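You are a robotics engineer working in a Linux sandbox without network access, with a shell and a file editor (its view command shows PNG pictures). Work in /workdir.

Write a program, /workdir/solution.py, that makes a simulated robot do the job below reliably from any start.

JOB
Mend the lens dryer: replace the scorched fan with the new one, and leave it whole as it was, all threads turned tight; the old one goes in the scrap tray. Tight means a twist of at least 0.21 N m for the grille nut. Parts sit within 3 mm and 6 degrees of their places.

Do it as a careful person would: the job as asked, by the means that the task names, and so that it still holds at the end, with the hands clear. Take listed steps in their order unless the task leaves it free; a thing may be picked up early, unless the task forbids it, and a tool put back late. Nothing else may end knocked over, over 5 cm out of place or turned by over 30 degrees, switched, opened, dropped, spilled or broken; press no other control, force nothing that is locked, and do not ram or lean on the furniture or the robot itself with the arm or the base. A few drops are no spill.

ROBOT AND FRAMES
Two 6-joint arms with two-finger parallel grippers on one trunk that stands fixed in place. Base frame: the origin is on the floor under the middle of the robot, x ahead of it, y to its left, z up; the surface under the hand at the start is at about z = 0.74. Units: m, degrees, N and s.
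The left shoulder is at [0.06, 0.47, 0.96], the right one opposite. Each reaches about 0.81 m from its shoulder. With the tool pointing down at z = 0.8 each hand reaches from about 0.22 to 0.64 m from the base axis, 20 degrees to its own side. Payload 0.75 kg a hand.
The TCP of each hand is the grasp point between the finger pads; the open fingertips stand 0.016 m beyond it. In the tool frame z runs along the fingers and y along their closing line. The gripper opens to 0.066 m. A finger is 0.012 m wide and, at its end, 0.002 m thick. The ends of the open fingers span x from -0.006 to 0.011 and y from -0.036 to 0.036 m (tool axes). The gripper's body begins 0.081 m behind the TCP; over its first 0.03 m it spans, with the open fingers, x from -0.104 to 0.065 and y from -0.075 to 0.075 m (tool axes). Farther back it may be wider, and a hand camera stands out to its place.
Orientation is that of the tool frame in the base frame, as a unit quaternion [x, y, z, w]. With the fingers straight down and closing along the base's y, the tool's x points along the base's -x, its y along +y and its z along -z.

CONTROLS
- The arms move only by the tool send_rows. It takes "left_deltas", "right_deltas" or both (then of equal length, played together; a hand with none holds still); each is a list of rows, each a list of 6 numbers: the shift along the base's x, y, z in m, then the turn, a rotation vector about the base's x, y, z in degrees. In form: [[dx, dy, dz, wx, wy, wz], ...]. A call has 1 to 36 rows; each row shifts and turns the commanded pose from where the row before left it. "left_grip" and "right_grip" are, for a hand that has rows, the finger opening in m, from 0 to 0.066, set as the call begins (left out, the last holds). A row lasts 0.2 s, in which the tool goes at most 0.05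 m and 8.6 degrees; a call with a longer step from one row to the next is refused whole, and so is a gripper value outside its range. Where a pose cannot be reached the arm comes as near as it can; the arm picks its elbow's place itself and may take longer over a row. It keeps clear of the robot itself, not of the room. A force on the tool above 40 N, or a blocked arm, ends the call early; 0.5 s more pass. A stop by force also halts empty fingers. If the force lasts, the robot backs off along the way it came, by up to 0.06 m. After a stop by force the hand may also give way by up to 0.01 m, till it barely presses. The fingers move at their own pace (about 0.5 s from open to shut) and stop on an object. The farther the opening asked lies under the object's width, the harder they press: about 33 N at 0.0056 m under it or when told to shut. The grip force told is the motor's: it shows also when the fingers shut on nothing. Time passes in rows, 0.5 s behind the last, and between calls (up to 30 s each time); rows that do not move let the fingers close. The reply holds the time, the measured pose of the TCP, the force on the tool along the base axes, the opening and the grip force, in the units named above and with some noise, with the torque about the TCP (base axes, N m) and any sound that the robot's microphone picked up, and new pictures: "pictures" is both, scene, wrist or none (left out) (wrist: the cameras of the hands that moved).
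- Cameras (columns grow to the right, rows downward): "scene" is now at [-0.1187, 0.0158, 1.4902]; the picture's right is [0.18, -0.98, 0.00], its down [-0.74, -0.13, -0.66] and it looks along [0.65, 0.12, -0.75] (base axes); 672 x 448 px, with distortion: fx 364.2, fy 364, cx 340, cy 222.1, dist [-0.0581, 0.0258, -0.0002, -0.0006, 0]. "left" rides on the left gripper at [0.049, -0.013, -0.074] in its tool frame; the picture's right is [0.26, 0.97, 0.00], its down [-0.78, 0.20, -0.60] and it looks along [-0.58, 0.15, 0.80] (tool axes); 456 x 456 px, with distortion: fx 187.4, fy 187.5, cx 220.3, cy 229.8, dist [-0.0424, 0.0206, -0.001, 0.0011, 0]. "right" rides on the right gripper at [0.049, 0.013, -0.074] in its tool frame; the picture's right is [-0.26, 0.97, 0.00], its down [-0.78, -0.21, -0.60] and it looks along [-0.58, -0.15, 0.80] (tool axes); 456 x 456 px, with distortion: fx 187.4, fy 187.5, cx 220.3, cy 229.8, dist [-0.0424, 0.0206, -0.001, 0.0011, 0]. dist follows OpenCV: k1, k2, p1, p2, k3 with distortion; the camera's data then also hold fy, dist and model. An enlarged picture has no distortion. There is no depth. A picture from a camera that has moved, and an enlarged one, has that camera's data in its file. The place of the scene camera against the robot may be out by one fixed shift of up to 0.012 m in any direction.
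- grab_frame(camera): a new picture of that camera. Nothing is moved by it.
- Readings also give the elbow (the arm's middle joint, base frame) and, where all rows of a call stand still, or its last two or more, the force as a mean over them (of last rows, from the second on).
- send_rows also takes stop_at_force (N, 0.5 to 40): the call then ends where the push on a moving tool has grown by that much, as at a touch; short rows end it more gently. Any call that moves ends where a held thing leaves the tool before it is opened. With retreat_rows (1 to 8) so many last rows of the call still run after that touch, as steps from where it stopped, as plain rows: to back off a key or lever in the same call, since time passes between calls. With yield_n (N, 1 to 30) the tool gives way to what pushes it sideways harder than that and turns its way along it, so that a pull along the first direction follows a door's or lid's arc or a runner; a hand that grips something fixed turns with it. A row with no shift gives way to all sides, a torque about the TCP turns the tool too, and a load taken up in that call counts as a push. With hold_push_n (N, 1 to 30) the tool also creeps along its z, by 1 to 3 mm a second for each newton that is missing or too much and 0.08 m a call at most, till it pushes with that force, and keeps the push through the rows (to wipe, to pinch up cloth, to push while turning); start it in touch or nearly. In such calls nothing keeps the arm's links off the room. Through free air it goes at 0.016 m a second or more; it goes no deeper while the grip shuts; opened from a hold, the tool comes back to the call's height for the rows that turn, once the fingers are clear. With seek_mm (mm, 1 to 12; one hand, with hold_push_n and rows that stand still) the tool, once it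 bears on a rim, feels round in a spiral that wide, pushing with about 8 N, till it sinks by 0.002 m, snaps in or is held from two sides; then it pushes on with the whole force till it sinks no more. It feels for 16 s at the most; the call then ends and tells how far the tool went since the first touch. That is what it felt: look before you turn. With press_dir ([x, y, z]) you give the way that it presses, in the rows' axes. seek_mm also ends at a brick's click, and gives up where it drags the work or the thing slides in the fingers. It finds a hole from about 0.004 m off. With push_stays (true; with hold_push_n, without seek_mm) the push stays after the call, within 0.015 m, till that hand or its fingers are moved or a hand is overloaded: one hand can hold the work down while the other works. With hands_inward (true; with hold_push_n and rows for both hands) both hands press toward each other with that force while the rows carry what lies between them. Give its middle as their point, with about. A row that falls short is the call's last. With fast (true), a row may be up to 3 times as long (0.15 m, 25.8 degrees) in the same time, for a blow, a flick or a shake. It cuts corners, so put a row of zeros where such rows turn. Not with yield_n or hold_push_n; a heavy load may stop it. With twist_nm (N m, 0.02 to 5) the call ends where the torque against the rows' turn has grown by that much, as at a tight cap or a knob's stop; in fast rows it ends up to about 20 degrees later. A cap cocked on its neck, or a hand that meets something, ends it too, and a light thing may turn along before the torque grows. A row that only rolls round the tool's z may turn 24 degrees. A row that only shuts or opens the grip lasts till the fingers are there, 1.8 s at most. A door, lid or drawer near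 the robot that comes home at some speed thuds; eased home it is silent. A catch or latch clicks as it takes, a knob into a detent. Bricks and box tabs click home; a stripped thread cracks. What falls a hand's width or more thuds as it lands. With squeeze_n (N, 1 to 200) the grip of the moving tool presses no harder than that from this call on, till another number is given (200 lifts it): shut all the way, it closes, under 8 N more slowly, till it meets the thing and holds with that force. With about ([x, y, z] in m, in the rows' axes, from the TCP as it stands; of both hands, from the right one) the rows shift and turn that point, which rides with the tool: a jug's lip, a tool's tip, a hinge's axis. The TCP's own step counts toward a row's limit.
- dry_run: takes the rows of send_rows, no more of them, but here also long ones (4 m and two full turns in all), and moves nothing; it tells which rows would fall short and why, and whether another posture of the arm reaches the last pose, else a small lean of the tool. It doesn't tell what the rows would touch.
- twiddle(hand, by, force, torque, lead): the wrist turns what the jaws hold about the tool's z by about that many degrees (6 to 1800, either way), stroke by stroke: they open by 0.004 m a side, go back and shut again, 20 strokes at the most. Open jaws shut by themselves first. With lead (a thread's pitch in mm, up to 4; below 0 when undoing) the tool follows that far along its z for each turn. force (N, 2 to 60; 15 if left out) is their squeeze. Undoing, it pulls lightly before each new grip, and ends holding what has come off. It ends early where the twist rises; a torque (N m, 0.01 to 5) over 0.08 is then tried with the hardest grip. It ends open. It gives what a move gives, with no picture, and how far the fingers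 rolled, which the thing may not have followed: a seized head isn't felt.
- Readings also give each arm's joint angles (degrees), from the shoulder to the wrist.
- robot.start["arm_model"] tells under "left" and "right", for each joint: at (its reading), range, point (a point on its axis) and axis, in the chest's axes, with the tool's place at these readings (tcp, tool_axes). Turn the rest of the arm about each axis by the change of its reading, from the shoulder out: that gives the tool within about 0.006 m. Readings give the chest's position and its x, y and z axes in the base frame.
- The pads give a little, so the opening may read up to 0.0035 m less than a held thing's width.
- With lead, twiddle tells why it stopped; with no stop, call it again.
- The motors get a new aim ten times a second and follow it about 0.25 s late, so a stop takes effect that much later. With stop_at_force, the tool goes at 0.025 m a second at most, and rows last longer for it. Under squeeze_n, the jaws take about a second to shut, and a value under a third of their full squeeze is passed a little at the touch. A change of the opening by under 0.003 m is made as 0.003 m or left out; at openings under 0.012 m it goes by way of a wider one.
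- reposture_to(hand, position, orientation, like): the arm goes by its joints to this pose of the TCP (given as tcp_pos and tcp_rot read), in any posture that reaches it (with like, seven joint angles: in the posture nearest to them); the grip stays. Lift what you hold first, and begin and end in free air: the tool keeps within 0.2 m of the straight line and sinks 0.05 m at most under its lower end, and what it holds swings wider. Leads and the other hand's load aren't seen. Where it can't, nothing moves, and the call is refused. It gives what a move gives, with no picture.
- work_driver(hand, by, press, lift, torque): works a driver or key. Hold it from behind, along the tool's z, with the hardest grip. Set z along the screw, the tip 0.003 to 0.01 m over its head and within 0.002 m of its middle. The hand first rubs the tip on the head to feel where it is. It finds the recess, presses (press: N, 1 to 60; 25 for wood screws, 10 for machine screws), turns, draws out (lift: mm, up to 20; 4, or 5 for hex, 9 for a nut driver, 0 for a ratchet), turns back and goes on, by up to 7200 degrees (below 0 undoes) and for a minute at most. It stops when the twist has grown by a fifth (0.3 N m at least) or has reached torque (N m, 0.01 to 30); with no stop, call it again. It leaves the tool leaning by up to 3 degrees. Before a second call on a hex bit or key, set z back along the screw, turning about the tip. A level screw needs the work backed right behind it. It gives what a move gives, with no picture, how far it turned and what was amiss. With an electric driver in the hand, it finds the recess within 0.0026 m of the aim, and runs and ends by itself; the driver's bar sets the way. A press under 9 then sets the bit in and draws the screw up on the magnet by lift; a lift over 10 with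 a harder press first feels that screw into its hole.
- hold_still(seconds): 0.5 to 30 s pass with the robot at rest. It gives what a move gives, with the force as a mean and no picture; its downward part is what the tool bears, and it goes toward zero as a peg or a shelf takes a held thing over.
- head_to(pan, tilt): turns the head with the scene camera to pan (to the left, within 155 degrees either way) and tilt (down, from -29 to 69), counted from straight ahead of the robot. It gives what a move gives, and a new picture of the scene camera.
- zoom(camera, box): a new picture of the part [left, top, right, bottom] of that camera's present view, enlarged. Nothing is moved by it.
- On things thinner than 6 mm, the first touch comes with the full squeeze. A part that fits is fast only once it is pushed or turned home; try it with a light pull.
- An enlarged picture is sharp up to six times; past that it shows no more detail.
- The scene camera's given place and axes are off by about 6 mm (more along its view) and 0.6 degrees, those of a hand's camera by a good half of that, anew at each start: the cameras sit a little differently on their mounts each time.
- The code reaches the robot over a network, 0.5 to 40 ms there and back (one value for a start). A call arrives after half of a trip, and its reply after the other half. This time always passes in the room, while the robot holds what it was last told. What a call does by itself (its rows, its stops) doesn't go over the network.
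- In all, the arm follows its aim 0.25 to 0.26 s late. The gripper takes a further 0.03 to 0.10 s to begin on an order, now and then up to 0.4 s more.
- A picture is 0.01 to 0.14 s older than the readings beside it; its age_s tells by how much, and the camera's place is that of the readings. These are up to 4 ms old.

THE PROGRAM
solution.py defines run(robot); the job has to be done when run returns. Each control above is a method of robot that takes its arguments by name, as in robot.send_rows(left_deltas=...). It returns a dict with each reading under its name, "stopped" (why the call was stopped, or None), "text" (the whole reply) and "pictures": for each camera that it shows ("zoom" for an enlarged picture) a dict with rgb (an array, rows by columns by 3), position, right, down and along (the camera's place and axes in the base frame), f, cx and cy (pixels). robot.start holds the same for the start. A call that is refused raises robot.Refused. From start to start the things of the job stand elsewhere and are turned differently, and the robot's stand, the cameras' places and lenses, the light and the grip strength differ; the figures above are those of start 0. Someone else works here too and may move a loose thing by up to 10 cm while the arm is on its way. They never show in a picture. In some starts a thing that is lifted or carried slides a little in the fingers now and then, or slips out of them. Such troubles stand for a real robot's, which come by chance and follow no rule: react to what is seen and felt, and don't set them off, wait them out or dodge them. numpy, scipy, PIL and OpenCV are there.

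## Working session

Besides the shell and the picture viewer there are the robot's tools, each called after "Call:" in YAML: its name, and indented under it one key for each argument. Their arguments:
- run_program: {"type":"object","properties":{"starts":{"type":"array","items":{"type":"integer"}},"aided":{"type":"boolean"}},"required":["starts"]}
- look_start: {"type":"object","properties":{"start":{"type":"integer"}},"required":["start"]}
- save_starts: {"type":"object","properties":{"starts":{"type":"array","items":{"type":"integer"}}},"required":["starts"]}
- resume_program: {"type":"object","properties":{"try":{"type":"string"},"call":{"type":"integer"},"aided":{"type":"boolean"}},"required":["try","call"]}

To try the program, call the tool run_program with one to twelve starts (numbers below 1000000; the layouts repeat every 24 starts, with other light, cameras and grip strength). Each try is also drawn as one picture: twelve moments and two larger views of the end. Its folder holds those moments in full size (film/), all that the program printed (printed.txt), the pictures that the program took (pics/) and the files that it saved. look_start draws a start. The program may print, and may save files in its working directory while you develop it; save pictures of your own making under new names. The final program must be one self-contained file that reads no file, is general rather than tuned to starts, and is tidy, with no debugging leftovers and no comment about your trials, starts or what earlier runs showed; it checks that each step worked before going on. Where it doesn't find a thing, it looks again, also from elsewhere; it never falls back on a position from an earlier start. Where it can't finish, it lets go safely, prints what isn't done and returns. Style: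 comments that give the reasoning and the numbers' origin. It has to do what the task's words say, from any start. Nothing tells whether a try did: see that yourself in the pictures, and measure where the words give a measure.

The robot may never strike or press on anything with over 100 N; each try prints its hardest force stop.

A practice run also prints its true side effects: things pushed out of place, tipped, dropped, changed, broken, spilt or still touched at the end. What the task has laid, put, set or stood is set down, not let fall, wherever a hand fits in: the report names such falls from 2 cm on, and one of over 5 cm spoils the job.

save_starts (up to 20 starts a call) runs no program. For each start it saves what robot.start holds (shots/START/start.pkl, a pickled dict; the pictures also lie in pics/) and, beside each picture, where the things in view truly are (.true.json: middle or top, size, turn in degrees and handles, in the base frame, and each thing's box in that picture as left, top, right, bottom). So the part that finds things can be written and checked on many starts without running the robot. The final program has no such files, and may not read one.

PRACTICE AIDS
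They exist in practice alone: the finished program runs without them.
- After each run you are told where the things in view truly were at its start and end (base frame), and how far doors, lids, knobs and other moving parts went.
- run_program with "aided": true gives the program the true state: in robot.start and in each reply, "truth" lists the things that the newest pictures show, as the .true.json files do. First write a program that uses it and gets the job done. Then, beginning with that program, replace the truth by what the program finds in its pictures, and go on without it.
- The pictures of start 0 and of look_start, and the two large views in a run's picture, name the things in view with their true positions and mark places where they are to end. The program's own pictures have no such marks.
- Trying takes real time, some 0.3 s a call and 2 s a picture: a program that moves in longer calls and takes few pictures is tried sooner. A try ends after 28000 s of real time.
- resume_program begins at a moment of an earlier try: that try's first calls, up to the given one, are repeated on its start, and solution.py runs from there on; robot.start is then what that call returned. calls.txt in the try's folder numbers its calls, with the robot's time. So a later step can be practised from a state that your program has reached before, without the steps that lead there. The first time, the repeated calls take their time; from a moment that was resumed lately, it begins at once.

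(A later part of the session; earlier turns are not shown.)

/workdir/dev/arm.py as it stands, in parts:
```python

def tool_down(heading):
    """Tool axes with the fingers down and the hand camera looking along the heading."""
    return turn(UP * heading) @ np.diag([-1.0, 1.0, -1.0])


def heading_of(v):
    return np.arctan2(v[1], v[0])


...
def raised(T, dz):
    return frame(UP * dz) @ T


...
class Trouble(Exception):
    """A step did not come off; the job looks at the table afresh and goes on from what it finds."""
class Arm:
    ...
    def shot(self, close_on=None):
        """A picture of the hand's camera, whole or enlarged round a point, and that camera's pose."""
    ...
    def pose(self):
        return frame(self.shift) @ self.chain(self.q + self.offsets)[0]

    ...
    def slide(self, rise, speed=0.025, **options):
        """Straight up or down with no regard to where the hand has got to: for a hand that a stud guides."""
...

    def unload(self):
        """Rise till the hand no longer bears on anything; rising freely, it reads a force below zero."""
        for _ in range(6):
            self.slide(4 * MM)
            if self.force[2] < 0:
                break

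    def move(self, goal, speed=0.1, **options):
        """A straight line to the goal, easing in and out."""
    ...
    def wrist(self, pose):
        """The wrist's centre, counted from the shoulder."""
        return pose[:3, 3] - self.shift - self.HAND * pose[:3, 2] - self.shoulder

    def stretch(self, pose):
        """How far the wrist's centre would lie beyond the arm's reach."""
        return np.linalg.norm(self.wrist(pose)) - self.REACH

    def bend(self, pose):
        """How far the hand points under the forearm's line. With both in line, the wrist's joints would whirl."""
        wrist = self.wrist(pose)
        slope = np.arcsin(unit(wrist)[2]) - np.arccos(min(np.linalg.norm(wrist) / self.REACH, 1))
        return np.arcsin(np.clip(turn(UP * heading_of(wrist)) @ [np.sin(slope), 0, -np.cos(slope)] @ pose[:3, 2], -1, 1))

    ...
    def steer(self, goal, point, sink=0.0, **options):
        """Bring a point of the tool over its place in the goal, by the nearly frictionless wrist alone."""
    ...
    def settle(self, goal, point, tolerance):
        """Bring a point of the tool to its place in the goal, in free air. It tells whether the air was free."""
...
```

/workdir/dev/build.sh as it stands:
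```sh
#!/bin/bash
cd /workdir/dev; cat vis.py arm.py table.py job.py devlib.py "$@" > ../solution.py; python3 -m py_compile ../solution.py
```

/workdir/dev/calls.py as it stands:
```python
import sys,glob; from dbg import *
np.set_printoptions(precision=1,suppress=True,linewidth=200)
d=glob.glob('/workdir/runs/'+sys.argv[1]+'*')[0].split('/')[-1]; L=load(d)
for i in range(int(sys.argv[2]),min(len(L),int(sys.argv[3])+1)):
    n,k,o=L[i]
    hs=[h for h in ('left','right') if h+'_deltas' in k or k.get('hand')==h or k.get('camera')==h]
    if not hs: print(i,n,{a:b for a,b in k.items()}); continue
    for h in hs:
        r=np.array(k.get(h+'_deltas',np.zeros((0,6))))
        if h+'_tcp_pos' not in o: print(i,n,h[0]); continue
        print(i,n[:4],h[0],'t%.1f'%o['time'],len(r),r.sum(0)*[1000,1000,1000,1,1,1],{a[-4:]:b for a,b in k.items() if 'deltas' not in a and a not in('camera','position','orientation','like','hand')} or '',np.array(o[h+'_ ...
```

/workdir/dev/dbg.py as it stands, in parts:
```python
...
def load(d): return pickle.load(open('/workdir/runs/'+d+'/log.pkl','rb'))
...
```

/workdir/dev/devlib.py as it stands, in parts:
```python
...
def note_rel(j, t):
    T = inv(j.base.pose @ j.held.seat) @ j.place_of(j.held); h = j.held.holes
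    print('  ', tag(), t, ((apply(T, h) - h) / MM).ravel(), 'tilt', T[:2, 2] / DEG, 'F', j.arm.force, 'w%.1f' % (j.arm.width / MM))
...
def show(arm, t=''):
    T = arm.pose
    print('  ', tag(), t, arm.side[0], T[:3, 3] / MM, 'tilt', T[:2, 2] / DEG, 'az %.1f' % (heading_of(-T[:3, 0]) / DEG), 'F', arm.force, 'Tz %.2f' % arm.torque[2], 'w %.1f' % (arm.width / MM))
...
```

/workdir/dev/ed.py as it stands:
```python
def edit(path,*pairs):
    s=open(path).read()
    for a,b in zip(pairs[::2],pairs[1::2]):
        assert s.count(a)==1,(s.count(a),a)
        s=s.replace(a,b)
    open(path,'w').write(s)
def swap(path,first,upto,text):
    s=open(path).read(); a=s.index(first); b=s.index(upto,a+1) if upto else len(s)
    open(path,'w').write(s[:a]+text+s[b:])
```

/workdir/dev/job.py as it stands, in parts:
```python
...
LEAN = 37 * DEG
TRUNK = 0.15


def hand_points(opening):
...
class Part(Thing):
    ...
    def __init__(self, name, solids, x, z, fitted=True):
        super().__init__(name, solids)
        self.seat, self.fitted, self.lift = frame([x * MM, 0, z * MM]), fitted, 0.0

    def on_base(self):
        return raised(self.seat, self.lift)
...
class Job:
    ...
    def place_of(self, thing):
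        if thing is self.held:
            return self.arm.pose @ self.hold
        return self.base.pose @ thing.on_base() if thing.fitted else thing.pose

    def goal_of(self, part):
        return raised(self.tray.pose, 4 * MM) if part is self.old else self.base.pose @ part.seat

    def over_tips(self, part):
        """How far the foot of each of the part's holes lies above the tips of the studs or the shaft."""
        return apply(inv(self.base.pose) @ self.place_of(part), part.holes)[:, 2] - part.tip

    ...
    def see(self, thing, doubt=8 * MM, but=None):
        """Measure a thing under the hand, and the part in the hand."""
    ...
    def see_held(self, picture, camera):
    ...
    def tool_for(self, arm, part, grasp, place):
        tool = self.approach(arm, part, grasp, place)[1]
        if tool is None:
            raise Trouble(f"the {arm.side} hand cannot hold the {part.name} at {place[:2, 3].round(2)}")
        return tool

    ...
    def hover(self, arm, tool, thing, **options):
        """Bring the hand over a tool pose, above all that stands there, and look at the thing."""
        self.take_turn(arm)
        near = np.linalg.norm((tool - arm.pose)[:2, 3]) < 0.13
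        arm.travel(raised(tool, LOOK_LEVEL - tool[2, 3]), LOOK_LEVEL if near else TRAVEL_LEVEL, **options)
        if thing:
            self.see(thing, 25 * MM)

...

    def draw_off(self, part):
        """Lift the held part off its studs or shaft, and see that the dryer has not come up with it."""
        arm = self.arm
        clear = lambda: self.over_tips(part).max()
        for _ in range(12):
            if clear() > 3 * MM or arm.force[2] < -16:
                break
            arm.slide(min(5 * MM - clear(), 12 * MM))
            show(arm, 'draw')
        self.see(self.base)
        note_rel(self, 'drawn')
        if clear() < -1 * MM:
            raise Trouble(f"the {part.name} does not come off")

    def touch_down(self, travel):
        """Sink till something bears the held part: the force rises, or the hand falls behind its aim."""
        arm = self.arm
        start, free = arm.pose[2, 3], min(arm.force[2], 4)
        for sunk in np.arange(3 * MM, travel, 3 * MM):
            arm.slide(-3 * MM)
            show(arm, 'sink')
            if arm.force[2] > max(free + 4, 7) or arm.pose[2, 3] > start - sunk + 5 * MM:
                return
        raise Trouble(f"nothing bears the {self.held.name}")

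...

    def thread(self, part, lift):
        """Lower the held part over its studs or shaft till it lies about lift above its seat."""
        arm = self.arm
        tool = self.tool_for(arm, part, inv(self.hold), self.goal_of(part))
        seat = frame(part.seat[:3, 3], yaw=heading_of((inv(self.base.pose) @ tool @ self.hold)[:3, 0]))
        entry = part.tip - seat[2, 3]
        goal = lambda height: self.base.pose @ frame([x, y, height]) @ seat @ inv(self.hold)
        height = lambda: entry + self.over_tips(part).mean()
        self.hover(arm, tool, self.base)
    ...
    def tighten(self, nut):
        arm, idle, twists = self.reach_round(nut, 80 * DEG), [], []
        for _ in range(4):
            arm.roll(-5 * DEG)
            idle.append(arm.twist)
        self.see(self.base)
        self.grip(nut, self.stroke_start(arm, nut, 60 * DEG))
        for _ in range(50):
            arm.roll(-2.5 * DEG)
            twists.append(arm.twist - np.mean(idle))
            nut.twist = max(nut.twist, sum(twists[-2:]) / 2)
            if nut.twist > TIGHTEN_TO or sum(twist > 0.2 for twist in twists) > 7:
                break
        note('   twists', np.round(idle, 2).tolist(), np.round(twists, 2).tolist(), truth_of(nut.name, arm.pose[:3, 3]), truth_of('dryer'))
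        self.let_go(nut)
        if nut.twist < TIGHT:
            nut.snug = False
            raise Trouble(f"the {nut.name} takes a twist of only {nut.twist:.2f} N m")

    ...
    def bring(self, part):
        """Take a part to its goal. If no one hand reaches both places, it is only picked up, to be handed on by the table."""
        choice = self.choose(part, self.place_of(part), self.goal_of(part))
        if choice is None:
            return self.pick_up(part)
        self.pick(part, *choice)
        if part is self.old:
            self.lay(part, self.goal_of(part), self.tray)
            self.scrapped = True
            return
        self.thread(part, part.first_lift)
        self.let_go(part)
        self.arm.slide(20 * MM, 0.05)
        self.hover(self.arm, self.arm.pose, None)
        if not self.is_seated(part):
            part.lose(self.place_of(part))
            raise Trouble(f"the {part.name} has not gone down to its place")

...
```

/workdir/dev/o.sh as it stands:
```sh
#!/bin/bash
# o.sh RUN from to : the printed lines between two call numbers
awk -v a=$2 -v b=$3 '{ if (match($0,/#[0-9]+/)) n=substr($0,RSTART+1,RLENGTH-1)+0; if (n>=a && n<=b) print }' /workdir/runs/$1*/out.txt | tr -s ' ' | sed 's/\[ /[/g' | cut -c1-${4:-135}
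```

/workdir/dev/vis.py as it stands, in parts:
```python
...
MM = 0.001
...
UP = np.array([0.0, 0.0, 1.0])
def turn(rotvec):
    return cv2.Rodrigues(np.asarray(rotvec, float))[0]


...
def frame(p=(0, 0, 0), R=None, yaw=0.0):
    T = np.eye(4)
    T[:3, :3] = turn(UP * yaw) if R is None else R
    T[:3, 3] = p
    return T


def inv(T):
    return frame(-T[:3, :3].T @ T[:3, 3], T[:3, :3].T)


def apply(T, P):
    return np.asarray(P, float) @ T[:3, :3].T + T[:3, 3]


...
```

```bash
cd /workdir/dev; ./o.sh 039_start118 196 206 260 | grep -v ^find; echo; ./o.sh 039_start110 425 452 130| grep -v ^find; echo; ./o.sh 039_start117 374 402 130| grep -v ^find; echo; ./o.sh 039_start101 339 352 130| grep -v ^find; grep 'see heater' ../runs/039_start101/out.txt | head -1;  ./o.sh 039_start114 377 392 130| grep -v ^find; grep 'see heater' ../runs/039_start114/out.txt | head -1
```

```text
 #198 sink l [275.0 -109.8 766.7] tilt [1.7 -2.4] az -18.4 F [1.5 -5.1 0.9] Tz 0.04 w 22.8
 #199 sink l [274.4 -107.8 761.0] tilt [1.6 -2.0] az -18.4 F [0.2 -0.6 1.0] Tz 0.02 w 22.8
 #200 sink l [274.7 -108.6 760.9] tilt [1.7 -2.3] az -18.4 F [2.9 -10.4 4.4] Tz -0.03 w 22.8
 #201 sink l [274.7 -108.8 760.9] tilt [1.7 -2.4] az -18.4 F [-1.4 2.9 4.6] Tz 0.00 w 22.8
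#202 TROUBLE
Trouble: the left hand did not get where it was sent.

 #426 down [-0.0 -0.9 15.6 -0.0 -0.2 14.9] tilt [0.3 -0.3] F [-4.5 3.2 21.5] w23.1
 #430 down [-0.2 -1.1 15.0 -0.2 -0.2 13.8] tilt [0.6 -0.3] F [-4.4 5.9 23.3] w23.1
 #434 down [-0.1 -0.2 9.3 -0.1 -0.0 8.0] tilt [0.6 -0.8] F [-3.2 4.4 14.3] w23.1
 #437 down [-0.3 -0.2 7.9 -0.4 -0.1 5.8] tilt [1.0 -0.4] F [-5.3 7.3 16.2] w23.1
 #437 borne [-0.3 -0.2 7.9 -0.4 -0.1 5.8] tilt [1.0 -0.4] F [-5.3 7.3 16.2] w23.1
 #441 see dryer 0.74/124 [320.5 104.1 -0.4] y82.9 tilt [0.0 0.1] 
 lift 10.62 cant 5.7 (0.92) [0.1 -0.3] heater plate
#441 TROUBLE
Trouble: the heater plate has not gone down to its place.
#447 STEP locate heater plate t712
 #449 see dryer 0.32/133 [320.6 104.1 -0.1] y83.1 tilt [0.1 0.1] 
 lift 10.50 cant 5.9 (0.91) [0.0 -0.2] heater plate
 confirm 69 0.95/167 0.80/173

 #375 down [1.7 0.7 54.9 1.6 1.0 60.0] tilt [-2.4 0.9] F [-2.7 3.6 17.2] w23.0
 #379 down [1.5 0.9 54.9 1.4 0.9 60.0] tilt [-2.4 0.9] F [-0.3 2.4 16.8] w23.0
 #383 down [1.3 0.9 54.9 1.2 0.7 59.8] tilt [-2.3 0.6] F [0.0 0.5 16.8] w23.0
 #387 down [1.5 0.8 54.8 1.4 1.0 59.9] tilt [-2.4 0.8] F [-6.1 8.9 14.5] w23.0
 #387 borne [1.5 0.8 54.8 1.4 1.0 59.9] tilt [-2.4 0.8] F [-6.1 8.9 14.5] w23.0
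 #391 see dryer 0.73/128 [374.8 -6.4 -0.2] y-63.0 tilt [0.1 -0.0] 
 lift -0.59 cant 1.8 (0.03) [0.1 -0.1] fan shroud
#391 TROUBLE
Trouble: the fan shroud has not gone down to its place.
#397 STEP locate fan shroud t551
 #399 see dryer 0.53/155 [374.9 -6.0 -0.9] y-62.7 tilt [0.0 -0.0] 
 lift 2.98 cant 1.0 (0.09) [0.1 -0.0] fan shroud
 confirm 11 0.70/218 0.71/219

 #339 see heater plate 0.86/177 [501.0 113.6 -0.8] y-77.0 tilt [-0.1 0.5] 
 #341 see heater plate 0.11/21 [501.0 101.0 1.1] y-75.5 tilt [0.0 -0.1] 
#341 TROUBLE
Trouble: the heater plate is not where it was.
#347 STEP locate heater plate t494
 confirm 51 0.84/217 0.86/194
 #351 located heater plate [477.7 27.2 747.2] axis [-2.4 -0.4 100.0] False 
#351 STEP bring heater plate t535
   #220 see heater plate 0.85/142 [500.7 113.2   0.2] y-77.0 tilt [-0.4  0.3] 
 #377 see heater plate 0.87/183 [400.7 252.0 -1.7] y-81.5 tilt [-0.0 0.4] 
 #379 see heater plate 0.21/31 [400.5 254.6 -0.4] y-83.3 tilt [0.1 0.0] 
#379 TROUBLE
Trouble: the heater plate is not where it was.
#385 STEP locate heater plate t537
 confirm 42 1.00/180 0.76/195
 #389 located heater plate [426.7 326.9 746.6] axis [-3.5 -3.0 99.9] False 
#389 STEP bring heater plate t577
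 #391 see heater plate 0.81/170 [424.1 327.1 -1.5] y-81.1 tilt [-0.1 0.3] 
   #234 see heater plate 0.93/151 [400.9 250.7  -0.9] y-81.6 tilt [0.0 0.2] 
```

```bash
cd /workdir/dev; ./o.sh 039_start118 190 216 200 | grep -v ^find; python3 - <<'E'
import pickle
L=pickle.load(open('/workdir/runs/039_start118/log.pkl','rb'))
print(L[202][2]['text'][:900])
E
echo; ./o.sh 039_start110 392 426 130| grep -v ^find; echo; ./o.sh 039_start117 325 375 130| grep -v ^find; ./o.sh 039_start117 402 420 130| grep -v ^find
```

```text
 #190 draw l [303.2 76.6 866.2] tilt [0.4 -0.0] az -18.5 F [-0.1 -1.2 -4.7] Tz 0.02 w 22.8
 #191 draw l [302.9 77.1 876.5] tilt [0.4 -0.0] az -18.4 F [-0.2 0.0 -5.3] Tz -0.02 w 22.8
 #192 held top grille 0.95/57 pad at [-0.4 0.1 -1.0] [0.5 0.1 0.3] org [-53.8 -0.1 20.6] ax [-0.7 0.3]
 #192 see dryer 0.93/175 [355.3 59.2 -0.3] y-18.2 tilt [-0.3 -0.1] 
 #192 drawn [-1.0 1.3 34.1 -1.0 0.3 33.0] tilt [0.5 0.4] F [-0.2 0.0 -5.3] w22.8
#192 STEP put_down top grille t320
 #195 held top grille 0.87/60 pad at [-0.0 0.1 0.0] [-0.0 0.1 -0.2] org [-53.8 0.2 20.7] ax [-0.8 0.3]
 #198 sink l [275.0 -109.8 766.7] tilt [1.7 -2.4] az -18.4 F [1.5 -5.1 0.9] Tz 0.04 w 22.8
 #199 sink l [274.4 -107.8 761.0] tilt [1.6 -2.0] az -18.4 F [0.2 -0.6 1.0] Tz 0.02 w 22.8
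 #200 sink l [274.7 -108.6 760.9] tilt [1.7 -2.3] az -18.4 F [2.9 -10.4 4.4] Tz -0.03 w 22.8
 #201 sink l [274.7 -108.8 760.9] tilt [1.7 -2.4] az -18.4 F [-1.4 2.9 4.6] Tz 0.00 w 22.8
#202 TROUBLE
Trouble: the left hand did not get where it was sent.
#207 STEP put_down top grille t342
 #210 held top grille 1.00/69 pad at [-0.0 0.1 0.1] [-0.2 0.1 0.2] org [-53.8 0.1 20.8] ax [-0.8 0.1]
 #213 sink l [293.9 474.2 764.0] tilt [0.4 0.1] az 0.9 F [-0.9 -1.0 2.0] Tz 0.02 w 22.8
 #214 sink l [294.6 474.3 761.7] tilt [0.5 0.1] az 0.9 F [-2.0 0.4 5.2] Tz 0.05 w 22.8
 #215 sink l [294.9 474.5 760.9] tilt [0.6 0.1] az 0.9 F [-5.2 1.1 21.0] Tz 0.10 w 22.8
 laid at 0.8
time: 332.6
left_tcp_pos: [0.2704, -0.1087, 0.7603]
left_tcp_rot: [0.183, 0.982, -0.025, 0.041]
left_contact_force: [-1.6, 3.0, 4.3]
left_torque: [0.19, 0.13, -0.03]
left_width: 0.0228
left_gripper_force: 33.1
left_joint angles: [70.9, 70.7, 0.0, 27.8, -2.7, 76.9, 50.3]
left_elbow: [0.1587, 0.1841, 1.0029]
left hand out of reach, approached as far as the arm can: row 1 (row 1: joint 2 at its end (1 is at the shoulder); short by 0.004 m and 0.0 degrees)
right_tcp_pos: [0.3034, -0.4599, 0.9995]
right_tcp_rot: [-0.004, 1.0, 0.025, 0.01]
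right_contact_force: [-0.9, -0.6, 0.0]
right_torque: [0.01, -0.01, 0.0]
right_width: 0.066
right_gripper_force: 0.2
right_joint angles: [0.0, -21.4, 0.0, 123.4, 2.9, 76.9, -1.1]
right_elbow: [0.006, -0.4699, 1.261]
left joints allow a turn about the tool's z of: [220.0, -120.0]
chest position: [-0.0, 0.0002, 0.96]
chest axes: [[1.0, 0.0, 0.0], [0.0, 1.0, 0.0

 #392 down [0.1 -0.2 48.9 0.0 -0.9 51.7] tilt [-1.3 0.0] F [3.2 4.4 1.7] w23.1
 #393 down [0.3 -0.4 39.3 0.2 -1.1 42.4] tilt [-1.5 0.0] F [0.1 1.7 1.7] w23.1
 #394 down [0.3 -0.5 27.4 0.3 -1.1 30.6] tilt [-1.5 0.1] F [1.9 1.6 2.3] w23.1
 #395 down [0.2 -0.3 15.6 0.2 -1.0 18.6] tilt [-1.4 0.0] F [1.9 1.4 2.3] w23.1
 #396 down [0.3 -0.5 4.2 0.3 -1.2 7.3] tilt [-1.5 0.0] F [0.9 1.2 2.5] w23.1
 #397 down [0.4 -0.4 0.1 0.4 -1.2 3.2] tilt [-1.5 0.0] F [1.6 2.2 2.9] w23.1
 #398 sink r [314.8 52.4 808.4] tilt [0.8 0.8] az 82.3 F [1.8 3.2 7.2] Tz 0.14 w 23.1
 #398 borne [0.4 -0.5 -0.4 0.3 -1.3 2.7] tilt [-1.5 0.0] F [1.8 3.2 7.2] w23.1
 #402 see dryer 0.97/173 [320.6 106.3 -0.6] y83.6 tilt [0.0 0.0] 
 lift -0.37 cant -0.8 (0.94) [-0.1 -0.0] fan shroud
#402 STEP bring heater plate t662
 #405 see heater plate 0.86/179 [311.0 378.0 -2.7] y83.7 tilt [0.0 0.4] 
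 #407 see heater plate 0.92/140 [310.5 376.2 -1.3] y83.6 tilt [-0.1 0.5] 
 #411 gripped l [315.3 431.4 759.2] tilt [0.1 -0.1] az -96.4 F [2.8 -1.0 3.3] Tz -0.08 w 23.1
 #413 held heater plate 0.96/69 pad at [-0.4 -0.7 -0.1] [-0.4 0.0 -0.5] org [-55.8 1.2 20.4] ax [0.4 -0.4]
 #413 see dryer 0.85/161 [320.4 104.3 -0.2] y83.0 tilt [0.1 0.2] 
 #415 held heater plate 0.96/67 pad at [-0.1 -0.1 0.0] [-0.1 0.0 -0.1] org [-55.9 1.2 20.5] ax [0.4 -0.6]
 #415 see dryer 0.81/146 [320.2 104.1 -0.4] y83.1 tilt [0.1 0.2] 
 #417 held heater plate 0.96/66 pad at [-0.1 -0.1 0.1] [-0.0 -0.0 -0.0] org [-55.9 1.2 20.6] ax [0.4 -0.6]
 #417 see dryer 0.82/148 [320.3 104.1 -0.3] y83.1 tilt [0.1 0.2] 
 #417 aligned [-0.2 0.8 46.5 -0.2 0.5 46.2] tilt [0.2 -0.3] F [-4.5 2.9 -0.5] w23.1
 #418 sink [-0.1 -0.9 44.0 -0.1 -1.0 44.0] tilt [-0.0 0.1] F [-1.8 1.9 -0.4] w23.1
 #419 sink [0.6 -0.4 41.6 0.6 -0.0 42.1] tilt [-0.2 -0.4] F [-2.0 0.4 0.6] w23.1
 #421 held heater plate 0.96/65 pad at [0.0 0.2 -0.0] [0.0 0.0 0.1] org [-55.9 1.2 20.6] ax [0.4 -0.6]
 #421 entered [0.3 -0.5 35.5 0.3 -0.2 35.9] tilt [-0.2 -0.7] F [0.5 -1.2 1.0] w23.1
 #422 down [-0.2 -0.8 24.8 -0.2 -0.2 24.7] tilt [0.0 -0.7] F [0.7 0.5 5.9] w23.1
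 #423 down [0.0 -0.7 17.1 -0.0 0.1 16.6] tilt [0.2 -0.6] F [-1.8 0.7 10.7] w23.1
 #426 down [-0.0 -0.9 15.6 -0.0 -0.2 14.9] tilt [0.3 -0.3] F [-4.5 3.2 21.5] w23.1

 #326 see fan shroud 0.88/306 [385.6 325.5 1.4] y-63.4 tilt [-0.2 0.2] 
 #329 gripped l [360.1 373.2 766.2] tilt [-0.5 -0.2] az -63.5 F [-3.9 0.7 0.0] Tz 0.04 w 23.2
 #331 held fan shroud 0.85/209 pad at [-0.9 -1.2 0.2] [0.1 -0.4 -0.9] org [-54.9 1.4 24.5] ax [0.7 -0.4]
 #331 see dryer 0.92/101 [375.0 -5.9 0.0] y-62.8 tilt [-0.0 0.0] 
 #333 held fan shroud 0.81/200 pad at [-0.0 0.0 0.1] [0.2 -0.2 0.1] org [-55.0 1.3 24.5] ax [0.9 -0.3]
 #333 see dryer 0.94/101 [374.9 -6.0 -0.0] y-63.0 tilt [-0.0 0.1] 
 #335 held fan shroud 0.84/207 pad at [-0.1 -0.0 0.0] [0.4 0.0 0.1] org [-55.1 1.1 24.5] ax [0.9 0.1]
 #335 see dryer 0.96/104 [375.0 -5.9 0.1] y-62.7 tilt [-0.0 0.1] 
 #337 aligned [-0.4 0.3 73.0 -0.4 0.8 73.0] tilt [0.0 0.4] F [-0.5 0.3 1.7] w23.0
 #338 sink [-0.4 -1.2 72.1 -0.4 -2.0 72.0] tilt [0.1 0.8] F [-1.3 1.4 2.1] w23.0
 #339 sink [1.2 -1.3 70.8 1.2 -2.2 71.7] tilt [-0.4 0.9] F [1.2 0.2 3.7] w23.0
 #340 sink [0.9 -0.4 70.0 0.9 -0.7 70.6] tilt [-0.3 0.6] F [-2.6 4.3 2.8] w23.0
 #341 sink [-0.6 0.6 67.4 -0.6 1.0 67.0] tilt [0.2 0.4] F [-0.8 -0.7 1.5] w23.0
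 #343 held fan shroud 0.83/205 pad at [0.1 0.1 -0.2] [0.4 -0.6 0.6] org [-55.1 0.5 23.7] ax [1.5 0.5]
 #343 entered [-0.7 0.7 61.4 -0.7 -0.1 62.2] tilt [-0.3 0.7] F [-0.5 0.4 2.0] w23.0
 #344 down [0.1 0.8 55.4 0.1 0.0 56.4] tilt [-0.5 0.7] F [0.8 -1.6 10.9] w23.0
 #347 down [1.2 0.7 55.2 1.2 1.2 57.7] tilt [-1.2 0.7] F [-0.6 2.8 16.7] w23.0
 #351 down [1.1 0.6 55.2 1.1 0.9 57.7] tilt [-1.2 0.7] F [-5.7 7.9 15.3] w23.0
 #355 down [1.3 0.7 55.1 1.3 0.9 58.3] tilt [-1.5 0.7] F [-1.2 1.3 17.0] w23.0
 #359 down [1.0 1.1 55.0 0.9 0.8 57.8] tilt [-1.3 0.4] F [-4.5 4.2 15.2] w23.0
 #363 down [1.4 0.7 54.9 1.4 1.2 58.9] tilt [-1.9 0.7] F [-2.8 3.3 17.3] w23.0
 #367 down [1.5 0.7 55.0 1.4 1.0 59.1] tilt [-1.9 0.7] F [0.3 2.0 17.5] w23.0
 #371 down [1.6 0.6 55.1 1.5 1.0 59.4] tilt [-2.1 0.8] F [-1.6 2.3 18.1] w23.0
 #375 down [1.7 0.7 54.9 1.6 1.0 60.0] tilt [-2.4 0.9] F [-2.7 3.6 17.2] w23.0
 #404 located fan shroud [374.4 -5.1 851.3] axis [0.6 1.5 100.0] True 
#404 STEP pick_up fan shroud t606
 #408 see fan shroud 0.75/259 [375.9 -6.6 95.9] y-63.0 tilt [-0.3 0.8] 
 #413 gripped l [351.7 42.0 862.3] tilt [0.4 -0.7] az -63.1 F [-0.8 0.5 -0.5] Tz 0.00 w 23.0
 #414 draw l [351.5 42.1 872.4] tilt [0.2 -0.5] az -63.1 F [0.1 -0.4 -4.7] Tz 0.04 w 23.0
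 #415 draw l [351.6 41.4 880.9] tilt [0.2 -0.5] az -63.1 F [-0.1 -0.7 -5.2] Tz -0.01 w 23.0
 #416 held fan shroud 0.79/192 pad at [0.3 0.5 -0.2] [0.5 0.7 0.2] org [-53.4 -0.2 27.6] ax [-0.7 0.6]
 #416 see dryer 0.94/116 [375.2 -6.0 -0.1] y-63.6 tilt [-0.1 0.1] 
 #416 drawn [0.9 -0.1 74.2 0.9 0.6 73.7] tilt [0.3 0.7] F [-0.1 -0.7 -5.2] w23.0
#416 STEP put_down fan shroud t624
 #419 held fan shroud 0.94/231 pad at [0.8 0.1 -0.9] [-0.3 0.7 0.3] org [-52.4 -0.3 27.3] ax [-1.4 0.3]
```

```bash
cd /workdir/dev; cat > e31.py <<'E'
import re,glob,sys,numpy as np
np.set_printoptions(precision=1,suppress=True,linewidth=200)
D=[];W=[];C=[]
for d in sorted(sum([glob.glob('/workdir/runs/%s*/out.txt'%r) for r in sys.argv[1:]],[])):
    step='';first=True
    for l in open(d):
        if 'STEP' in l: step=l.split('STEP')[1].rsplit(' ',1)[0]; first=True
        m=re.search(r'#(\d+) draw .* F \[(.*?)\]',l)
        if m:
            f=float(m[2].split()[2]); D.append(f)
            if f<-8: W.append((d[14:-8],m[1],step,f))
        m=re.search(r'#(\d+) down \[(.*?)\].* F \[(.*?)\]',l)
        if m:
            f=float(m[3].split()[2]); h=np.array(m[2].split(),float)
            if f>8 and h[2]>(12 if 'nut' in step else 6):
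                if first: C.append([d[14:-8],m[1],step,f,h,0])
                first=False; C[-1][-1]+=1
print(len(D),np.percentile(D,[1,5,25,50,75,95]))
for w in W: print(*w)
for c in C: print(*c)
E
python3 e31.py 036 037 038 039
```

```text
583 [-15.6  -6.5  -5.5  -4.9  -4.4  -3.5]
039_start110 205  pick_up heater plate -17.3
039_start110 227  pick_up heater plate -16.5
039_start110 249  pick_up heater plate -15.5
039_start110 250  pick_up heater plate -19.3
039_start113 245  pick_up fan shroud -10.7
039_start113 246  pick_up fan shroud -16.5
039_start113 274  pick_up fan shroud -14.0
039_start113 275  pick_up fan shroud -15.9
039_start113 276  pick_up fan shroud -18.3
037_start55 406  bring heater plate 9.4 [-1.   0.2 26.6 -1.1  0.6 26.8] 1
038_start107 399  bring heater plate 9.5 [-0.2  0.  26.5 -0.2  0.2 27.8] 1
038_start98 391  bring heater plate 9.5 [-1.2 -0.  26.5 -1.2 -0.  26.3] 1
039_start101 409  bring top grille 11.0 [ 1.  -0.4 13.   1.  -0.6 13.2] 1
039_start102 343  bring fan shroud 10.2 [ 0.8  0.2 55.7  0.8 -0.  55.8] 5
039_start105 369  bring heater plate 14.5 [-1.1  0.6 27.7 -1.1 -0.3 28.3] 1
039_start110 423  bring heater plate 10.7 [ 0.  -0.7 17.1 -0.   0.1 16.6] 5
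039_start111 336  bring fan shroud 11.8 [ 0.6  0.1 35.5  0.6 -0.4 34.5] 1
039_start114 417  bring heater plate 9.7 [-0.1  0.1 27.1 -0.1 -0.1 28. ] 3
039_start114 485  bring top grille 11.0 [ 1.8  0.6 12.7  1.8 -0.3 12.5] 1
039_start115 337  bring fan shroud 11.7 [ 0.4  0.2 56.1  0.4  0.1 55.2] 12
039_start115 412  bring heater plate 15.6 [-0.5  0.1 28.6 -0.5 -0.3 29.9] 1
039_start116 327  bring fan shroud 14.3 [ 0.5  0.2 56.5  0.5 -0.  56.6] 1
039_start117 344  bring fan shroud 10.9 [ 0.1  0.8 55.4  0.1  0.  56.4] 12
039_start117 449  bring fan shroud 9.7 [-0.7  0.5 54.8 -0.7  0.6 54.9] 1
039_start117 486  bring heater plate 10.2 [-1.7  0.5 27.6 -1.7  0.4 26.8] 1
039_start118 359  bring fan shroud 10.9 [ 0.   0.7 55.4  0.   0.5 55.4] 1
039_start118 398  bring heater plate 15.2 [-0.5  0.1 27.9 -0.5 -0.2 28. ] 1
039_start119 358  bring fan shroud 9.0 [ 0.1 -0.3 55.5  0.1 -0.8 55.6] 1
039_start119 398  bring heater plate 16.0 [-0.2 -0.7 28.3 -0.2 -1.3 29.2] 2
```

```bash
cd /workdir/dev; ./o.sh 039_start115 328 386 130| grep -v ^find; ./o.sh 039_start102 338 366 130| grep -v ^find; python3 calls.py 039_start115 336 350 | cut -c1-200
```

```text
 #330 aligned [-0.5 -0.5 74.7 -0.5 -0.8 73.9] tilt [0.4 -0.1] F [-3.0 3.7 -0.9] w23.0
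 #331 sink [0.1 0.8 74.1 0.1 0.8 73.6] tilt [0.2 -0.3] F [-1.9 1.3 1.9] w23.0
 #332 sink [-0.1 -0.3 72.4 -0.1 0.1 71.6] tilt [0.4 -0.0] F [-0.8 1.2 1.7] w23.0
 #333 sink [-0.2 -0.1 71.3 -0.2 0.3 70.6] tilt [0.3 -0.1] F [-0.1 -1.7 1.9] w23.0
 #334 sink [0.0 -0.0 69.6 0.0 -0.2 68.7] tilt [0.4 -0.1] F [-0.6 -0.4 0.9] w23.0
 #336 held fan shroud 0.91/220 pad at [0.1 -0.1 -0.3] [-0.0 0.1 -0.0] org [-54.2 -1.3 26.7] ax [0.1 1.7]
 #336 entered [-0.0 -0.2 63.5 -0.0 -0.3 62.5] tilt [0.5 -0.0] F [0.8 -0.6 3.2] w23.0
 #337 down [0.4 0.2 56.1 0.4 0.1 55.2] tilt [0.4 -0.0] F [0.8 0.3 11.7] w23.0
 #340 down [0.8 0.2 56.0 0.8 0.8 55.2] tilt [0.4 -0.1] F [-6.1 6.8 19.3] w23.0
 #344 down [1.1 0.5 56.0 1.1 1.1 56.2] tilt [-0.1 -0.2] F [-6.2 5.4 22.3] w23.0
 #348 down [1.1 0.4 56.1 1.1 0.9 56.5] tilt [-0.2 -0.4] F [-5.6 5.7 19.0] w23.0
 #352 down [1.1 0.6 56.1 1.1 0.7 56.5] tilt [-0.2 -0.6] F [-6.2 4.9 22.6] w23.0
 #356 down [1.2 0.6 55.9 1.2 0.9 56.9] tilt [-0.5 -0.2] F [-6.5 7.2 22.4] w23.0
 #360 down [1.3 0.6 55.8 1.3 0.9 57.4] tilt [-0.8 -0.2] F [-5.1 5.2 22.2] w23.0
 #364 down [1.4 0.6 55.7 1.4 0.8 58.0] tilt [-1.1 -0.3] F [-4.8 6.3 22.2] w23.0
 #368 down [1.5 0.8 55.8 1.5 0.9 58.0] tilt [-1.1 -0.3] F [-5.6 5.8 21.0] w23.0
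 #372 down [1.4 0.7 55.8 1.4 0.9 58.4] tilt [-1.2 -0.6] F [-5.5 5.9 21.8] w23.0
 #376 down [1.6 0.6 55.7 1.5 0.9 58.9] tilt [-1.5 -1.0] F [-4.4 4.2 20.3] w23.0
 #380 down [1.7 0.6 55.6 1.7 1.0 59.6] tilt [-1.9 -0.7] F [-5.1 3.6 21.8] w23.0
 #380 borne [1.7 0.6 55.6 1.7 1.0 59.6] tilt [-1.9 -0.7] F [-5.1 3.6 21.8] w23.0
 #384 see dryer 0.79/142 [374.1 48.2 -0.8] y-65.8 tilt [0.1 -0.0] 
 lift -0.13 cant -0.6 (0.86) [-0.3 0.1] fan shroud
#384 STEP bring heater plate t520
 #386 see heater plate 0.86/178 [535.5 147.7 1.7] y-66.6 tilt [-0.5 0.8] 
 #338 sink [-0.6 -0.4 72.6 -0.6 -0.3 71.9] tilt [0.3 -0.1] F [-2.2 2.5 -0.1] w23.1
 #339 sink [-0.6 -0.4 71.2 -0.6 -0.3 70.4] tilt [0.4 -0.0] F [-0.7 1.4 1.6] w23.1
 #340 sink [0.4 -0.0 69.3 0.4 -0.2 69.2] tilt [0.1 -0.2] F [2.7 -1.0 0.8] w23.1
 #342 held fan shroud 0.91/225 pad at [0.0 0.0 0.0] [0.1 -0.0 0.0] org [-55.5 0.2 26.8] ax [0.4 0.8]
 #342 entered [0.6 0.3 63.6 0.6 -0.0 63.5] tilt [0.0 -0.2] F [0.8 0.1 1.3] w23.1
 #343 down [0.8 0.2 55.7 0.8 -0.0 55.8] tilt [-0.0 -0.3] F [1.7 -0.9 10.2] w23.1
 #346 down [1.1 0.2 55.5 1.1 0.4 56.2] tilt [-0.3 -0.3] F [0.0 0.6 16.6] w23.1
 #350 down [1.1 0.2 55.5 1.1 0.3 56.2] tilt [-0.3 -0.3] F [-0.1 0.8 15.8] w23.1
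 #355 down [0.9 0.2 55.0 0.9 0.2 56.1] tilt [-0.5 -0.2] F [0.4 -0.2 14.5] w23.1
 #359 down [0.9 0.6 55.1 0.9 0.6 56.2] tilt [-0.5 -0.4] F [-0.2 0.8 16.6] w23.1
 #363 down [0.5 -0.4 45.1 0.5 0.2 45.6] tilt [-0.3 0.2] F [0.1 1.8 3.1] w23.1
 #364 down [0.6 -0.3 34.7 0.6 0.2 35.1] tilt [-0.2 0.2] F [-0.9 3.8 4.8] w23.1
 #365 down [0.6 -0.3 19.8 0.6 0.2 20.5] tilt [-0.3 0.2] F [0.3 0.8 2.7] w23.1
 #366 down [0.6 -0.2 8.8 0.6 0.3 9.5] tilt [-0.3 0.2] F [-0.2 2.9 2.9] w23.1
336 grab_frame l
337 send l t481.2 3 [  0.2  -0.3 -12.   -0.    0.    0.1]  [348.9 113.9 858. ] F [0.8, 0.3, 11.7] T [0.21, 0.29, 0.18] w23.0 q6 -13.2 
338 send l t481.9 1 [ 2.9 -3.8 14.  -1.2 -0.9 -0. ]  [348.7 113.7 858. ] F [-4.4, 2.9, -3.4] T [-0.04, 0.01, 0.06] w23.0 q6 -13.2 
339 send l t482.7 1 [-0.1  0.4  0.   0.1  0.   0.2]  [348.7 113.7 858.2] F [-3.6, 4.7, -2.2] T [-0.06, 0.07, -0.04] w23.0 q6 -12.9 
340 send l t483.8 3 [ -1.9   2.4 -21.5   1.    0.8   0.1]  [349.1 113.5 857.9] F [-6.1, 6.8, 19.3] T [0.35, 0.39, 0.03] w23.0 q6 -12.8 
341 send l t484.5 1 [ 3.  -4.  14.  -1.2 -0.9 -0. ]  [349.1 113.3 858. ] F [-2.7, 2.3, 9.7] T [0.28, 0.18, 0.03] w23.0 q6 -12.8 
342 send l t485.2 1 [ 1.5 -2.1 10.3 -0.7 -0.5 -0. ]  [348.9 113.2 858. ] F [-3.8, 3.9, -1.5] T [0.0, 0.01, -0.04] w23.0 q6 -12.8 
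343 send l t486.0 1 [ 0.3 -0.4  0.  -0.1 -0.1 -0.3]  [348.9 113.2 858.1] F [-4.1, 3.3, -2.6] T [0.08, 0.04, 0.0] w23.0 q6 -12.8 
344 send l t487.1 3 [ -3.4   4.6 -24.4   1.5   1.1   0.1]  [349.3 113.5 858. ] F [-6.2, 5.4, 22.3] T [0.44, 0.51, 0.05] w23.0 q6 -12.8 
345 send l t487.8 1 [ 3.  -4.  14.1 -1.2 -0.9 -0. ]  [349.1 113.3 858. ] F [-7.4, 5.6, 11.6] T [0.24, 0.17, 0.04] w23.0 q6 -12.8 
346 send l t488.5 1 [ 1.5 -2.1 10.4 -0.7 -0.5 -0. ]  [348.9 113.2 858. ] F [-5.0, 5.9, -1.3] T [-0.02, -0.04, -0.01] w23.0 q6 -12.8 
347 send l t489.2 1 [-0.7  2.4 -0.   0.7  0.2 -0.2]  [348.8 113.3 858. ] F [-3.6, 2.7, -1.9] T [-0.05, 0.06, 0.13] w23.0 q6 -12.8 
348 send l t490.4 3 [ -3.9   5.  -23.5   1.4   1.1   0.1]  [349.2 113.5 858.1] F [-5.6, 5.7, 19.0] T [0.31, 0.47, 0.06] w23.0 q6 -12.7 
349 send l t491.1 1 [ 3.  -4.  14.1 -1.2 -0.9 -0. ]  [349.  113.2 858. ] F [-6.5, 7.3, 8.6] T [0.21, 0.17, 0.1] w23.0 q6 -12.7 
350 send l t491.8 1 [ 1.5 -2.1 10.3 -0.7 -0.5 -0. ]  [348.8 113.2 858. ] F [-4.8, 4.7, -1.4] T [-0.02, -0.06, 0.02] w23.0 q6 -12.7 
```

```bash
cd /workdir/dev; cat > t.py <<'E'
from ed import *
edit('arm.py', '''    def unload(self):
        """Rise till the hand no longer bears on anything; rising freely, it reads a force below zero."""
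        for _ in range(6):
            self.slide(4 * MM)
            if self.force[2] < 0:
                break
''', '''    def unload(self, way=1):
        """Back away, up or down, till the hand has truly moved: at first the aim only unwinds the joints."""
        start = self.pose[2, 3]
        for _ in range(8):
            self.slide(way * 4 * MM)
            if way * (self.pose[2, 3] - start) > 3 * MM or way * self.force[2] < -CAUGHT:
                break
''',
'''        return np.linalg.norm(self.wrist(pose)) - self.REACH
''', '''        wrist = self.wrist(pose)
        return np.linalg.norm(wrist) - self.REACH + 0.15 * max(0.04 - wrist[2], 0)
''',
'''

def tool_down(heading):''', '''

CAUGHT = 9


def tool_down(heading):''')
swap('job.py', '    def draw_off(self, part):', '    def touch_down(', '''    def draw_off(self, part):
        """Lift the held part off its studs or shaft, and see that the dryer has not come up with it."""
        arm = self.arm
        clear = lambda: self.over_tips(part).max()
        for _ in range(1 if part in self.nuts else 4):
            for _ in range(12):
                if clear() > 3 * MM or arm.force[2] < -CAUGHT:
                    break
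                arm.slide(min(5 * MM - clear(), 12 * MM))
                show(arm, 'draw')
            if arm.force[2] < -CAUGHT:
                arm.unload(-1)
            self.see(self.base)
            note_rel(self, 'drawn')
            if clear() > -1 * MM:
                return
            place = self.place_of(part)
            lowest = min(apply(place, part.holes), key=lambda hole: hole[2])
            arm.move(frame(lowest, turn(np.cross(place[:3, 2], UP))) @ frame(-lowest) @ arm.pose, 0.02)
        raise Trouble(f"the {part.name} does not come off")

''')
swap('job.py', '    def thread(self, part, lift):', '    # Nuts', '''    def height(self, part):
        """How far the held part is above its seat."""
        return part.entry + self.over_tips(part).mean()

    def tool_over(self, seat, height):
        """The tool's pose that holds its part at a height over a seat on the base."""
        return self.base.pose @ raised(seat, height) @ inv(self.hold)

    def ease_past(self, part, seat, height):
        """Line the held part's holes up just over a height, and sink past it in small steps, steering all the way."""
        self.see(self.base)
        point = apply(self.hold, part.holes.mean(0))
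        self.arm.settle(self.tool_over(seat, height + 3 * MM), point, 0.9 * MM)
        note_rel(self, 'aligned')
        for _ in range(6):
            if self.height(part) < height - 1 * MM:
                break
            self.arm.steer(self.tool_over(seat, self.height(part)), point, 1.5 * MM)
            note_rel(self, 'sink')

    def enter(self, part, seat):
        """Get the tips of the studs or the shaft into the held part's holes."""
        arm = self.arm
        for aside in ASIDES * 1.5 * MM:
            arm.move(self.tool_over(frame(aside) @ seat, part.entry + 12 * MM), 0.06)
            self.see(self.base)
            arm.move(self.tool_over(frame(aside) @ seat, part.entry + 4 * MM), 0.02)
            self.ease_past(part, frame(aside) @ seat, part.entry)
            arm.slide(-6 * MM)
            self.see_held(*arm.shot())
            note_rel(self, 'entered')
            if self.over_tips(part).max() < -3.5 * MM:
                return
            arm.unload()
        raise Trouble(f"the {part.name} does not go on")

    def slide_down(self, part):
        """Lower the held part along its studs or shaft. It tells whether the part got near its place without catching."""
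        to_go = lambda: self.height(part) - part.first_lift
        for _ in range(12):
            if to_go() < 5 * MM or self.arm.force[2] > CAUGHT:
                break
            self.arm.slide(-min(to_go() - 2 * MM, 12 * MM))
            note_rel(self, 'down')
        return to_go() < 6 * MM

    def thread(self, part):
        """Lower the held part over its studs or shaft till its seat, or a nut's thread, bears it."""
        arm = self.arm
        tool = self.tool_for(arm, part, inv(self.hold), self.goal_of(part))
        seat = frame(part.seat[:3, 3], yaw=heading_of((inv(self.base.pose) @ tool @ self.hold)[:3, 0]))
        self.hover(arm, tool, self.base)
        self.enter(part, seat)
        part.fitted = True
        for aside in ASIDES * 0.6 * MM:
            if self.slide_down(part):
                if arm.force[2] < 7:
                    self.touch_down(20 * MM)
                note_rel(self, 'borne')
                return
            caught = self.height(part)
            arm.unload()
            self.ease_past(part, frame(aside) @ seat, caught + 2 * MM)
        self.draw_off(part)
        part.fitted = False
        raise Trouble(f"the {part.name} catches on its way down")

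''')
edit('job.py', "self.thread(part, part.first_lift)", "self.thread(part)",
"TRUNK = 0.15\n", "TRUNK = 0.15\nASIDES = np.array([[0, 0, 0], [0, 0, 0], [1, 0, 0], [-1, 0, 0], [0, 1, 0], [0, -1, 0], [0, 0, 0]])\n",
"fitted, 0.0\n", "fitted, 0.0\n        self.entry = self.tip - z * MM\n",
"sum(twist > 0.2 for twist in twists) > 7", "sum(twist > 0.2 for twist in twists[-9:]) == 9")
E
python3 t.py; ./build.sh
```

```text
(no output)
```

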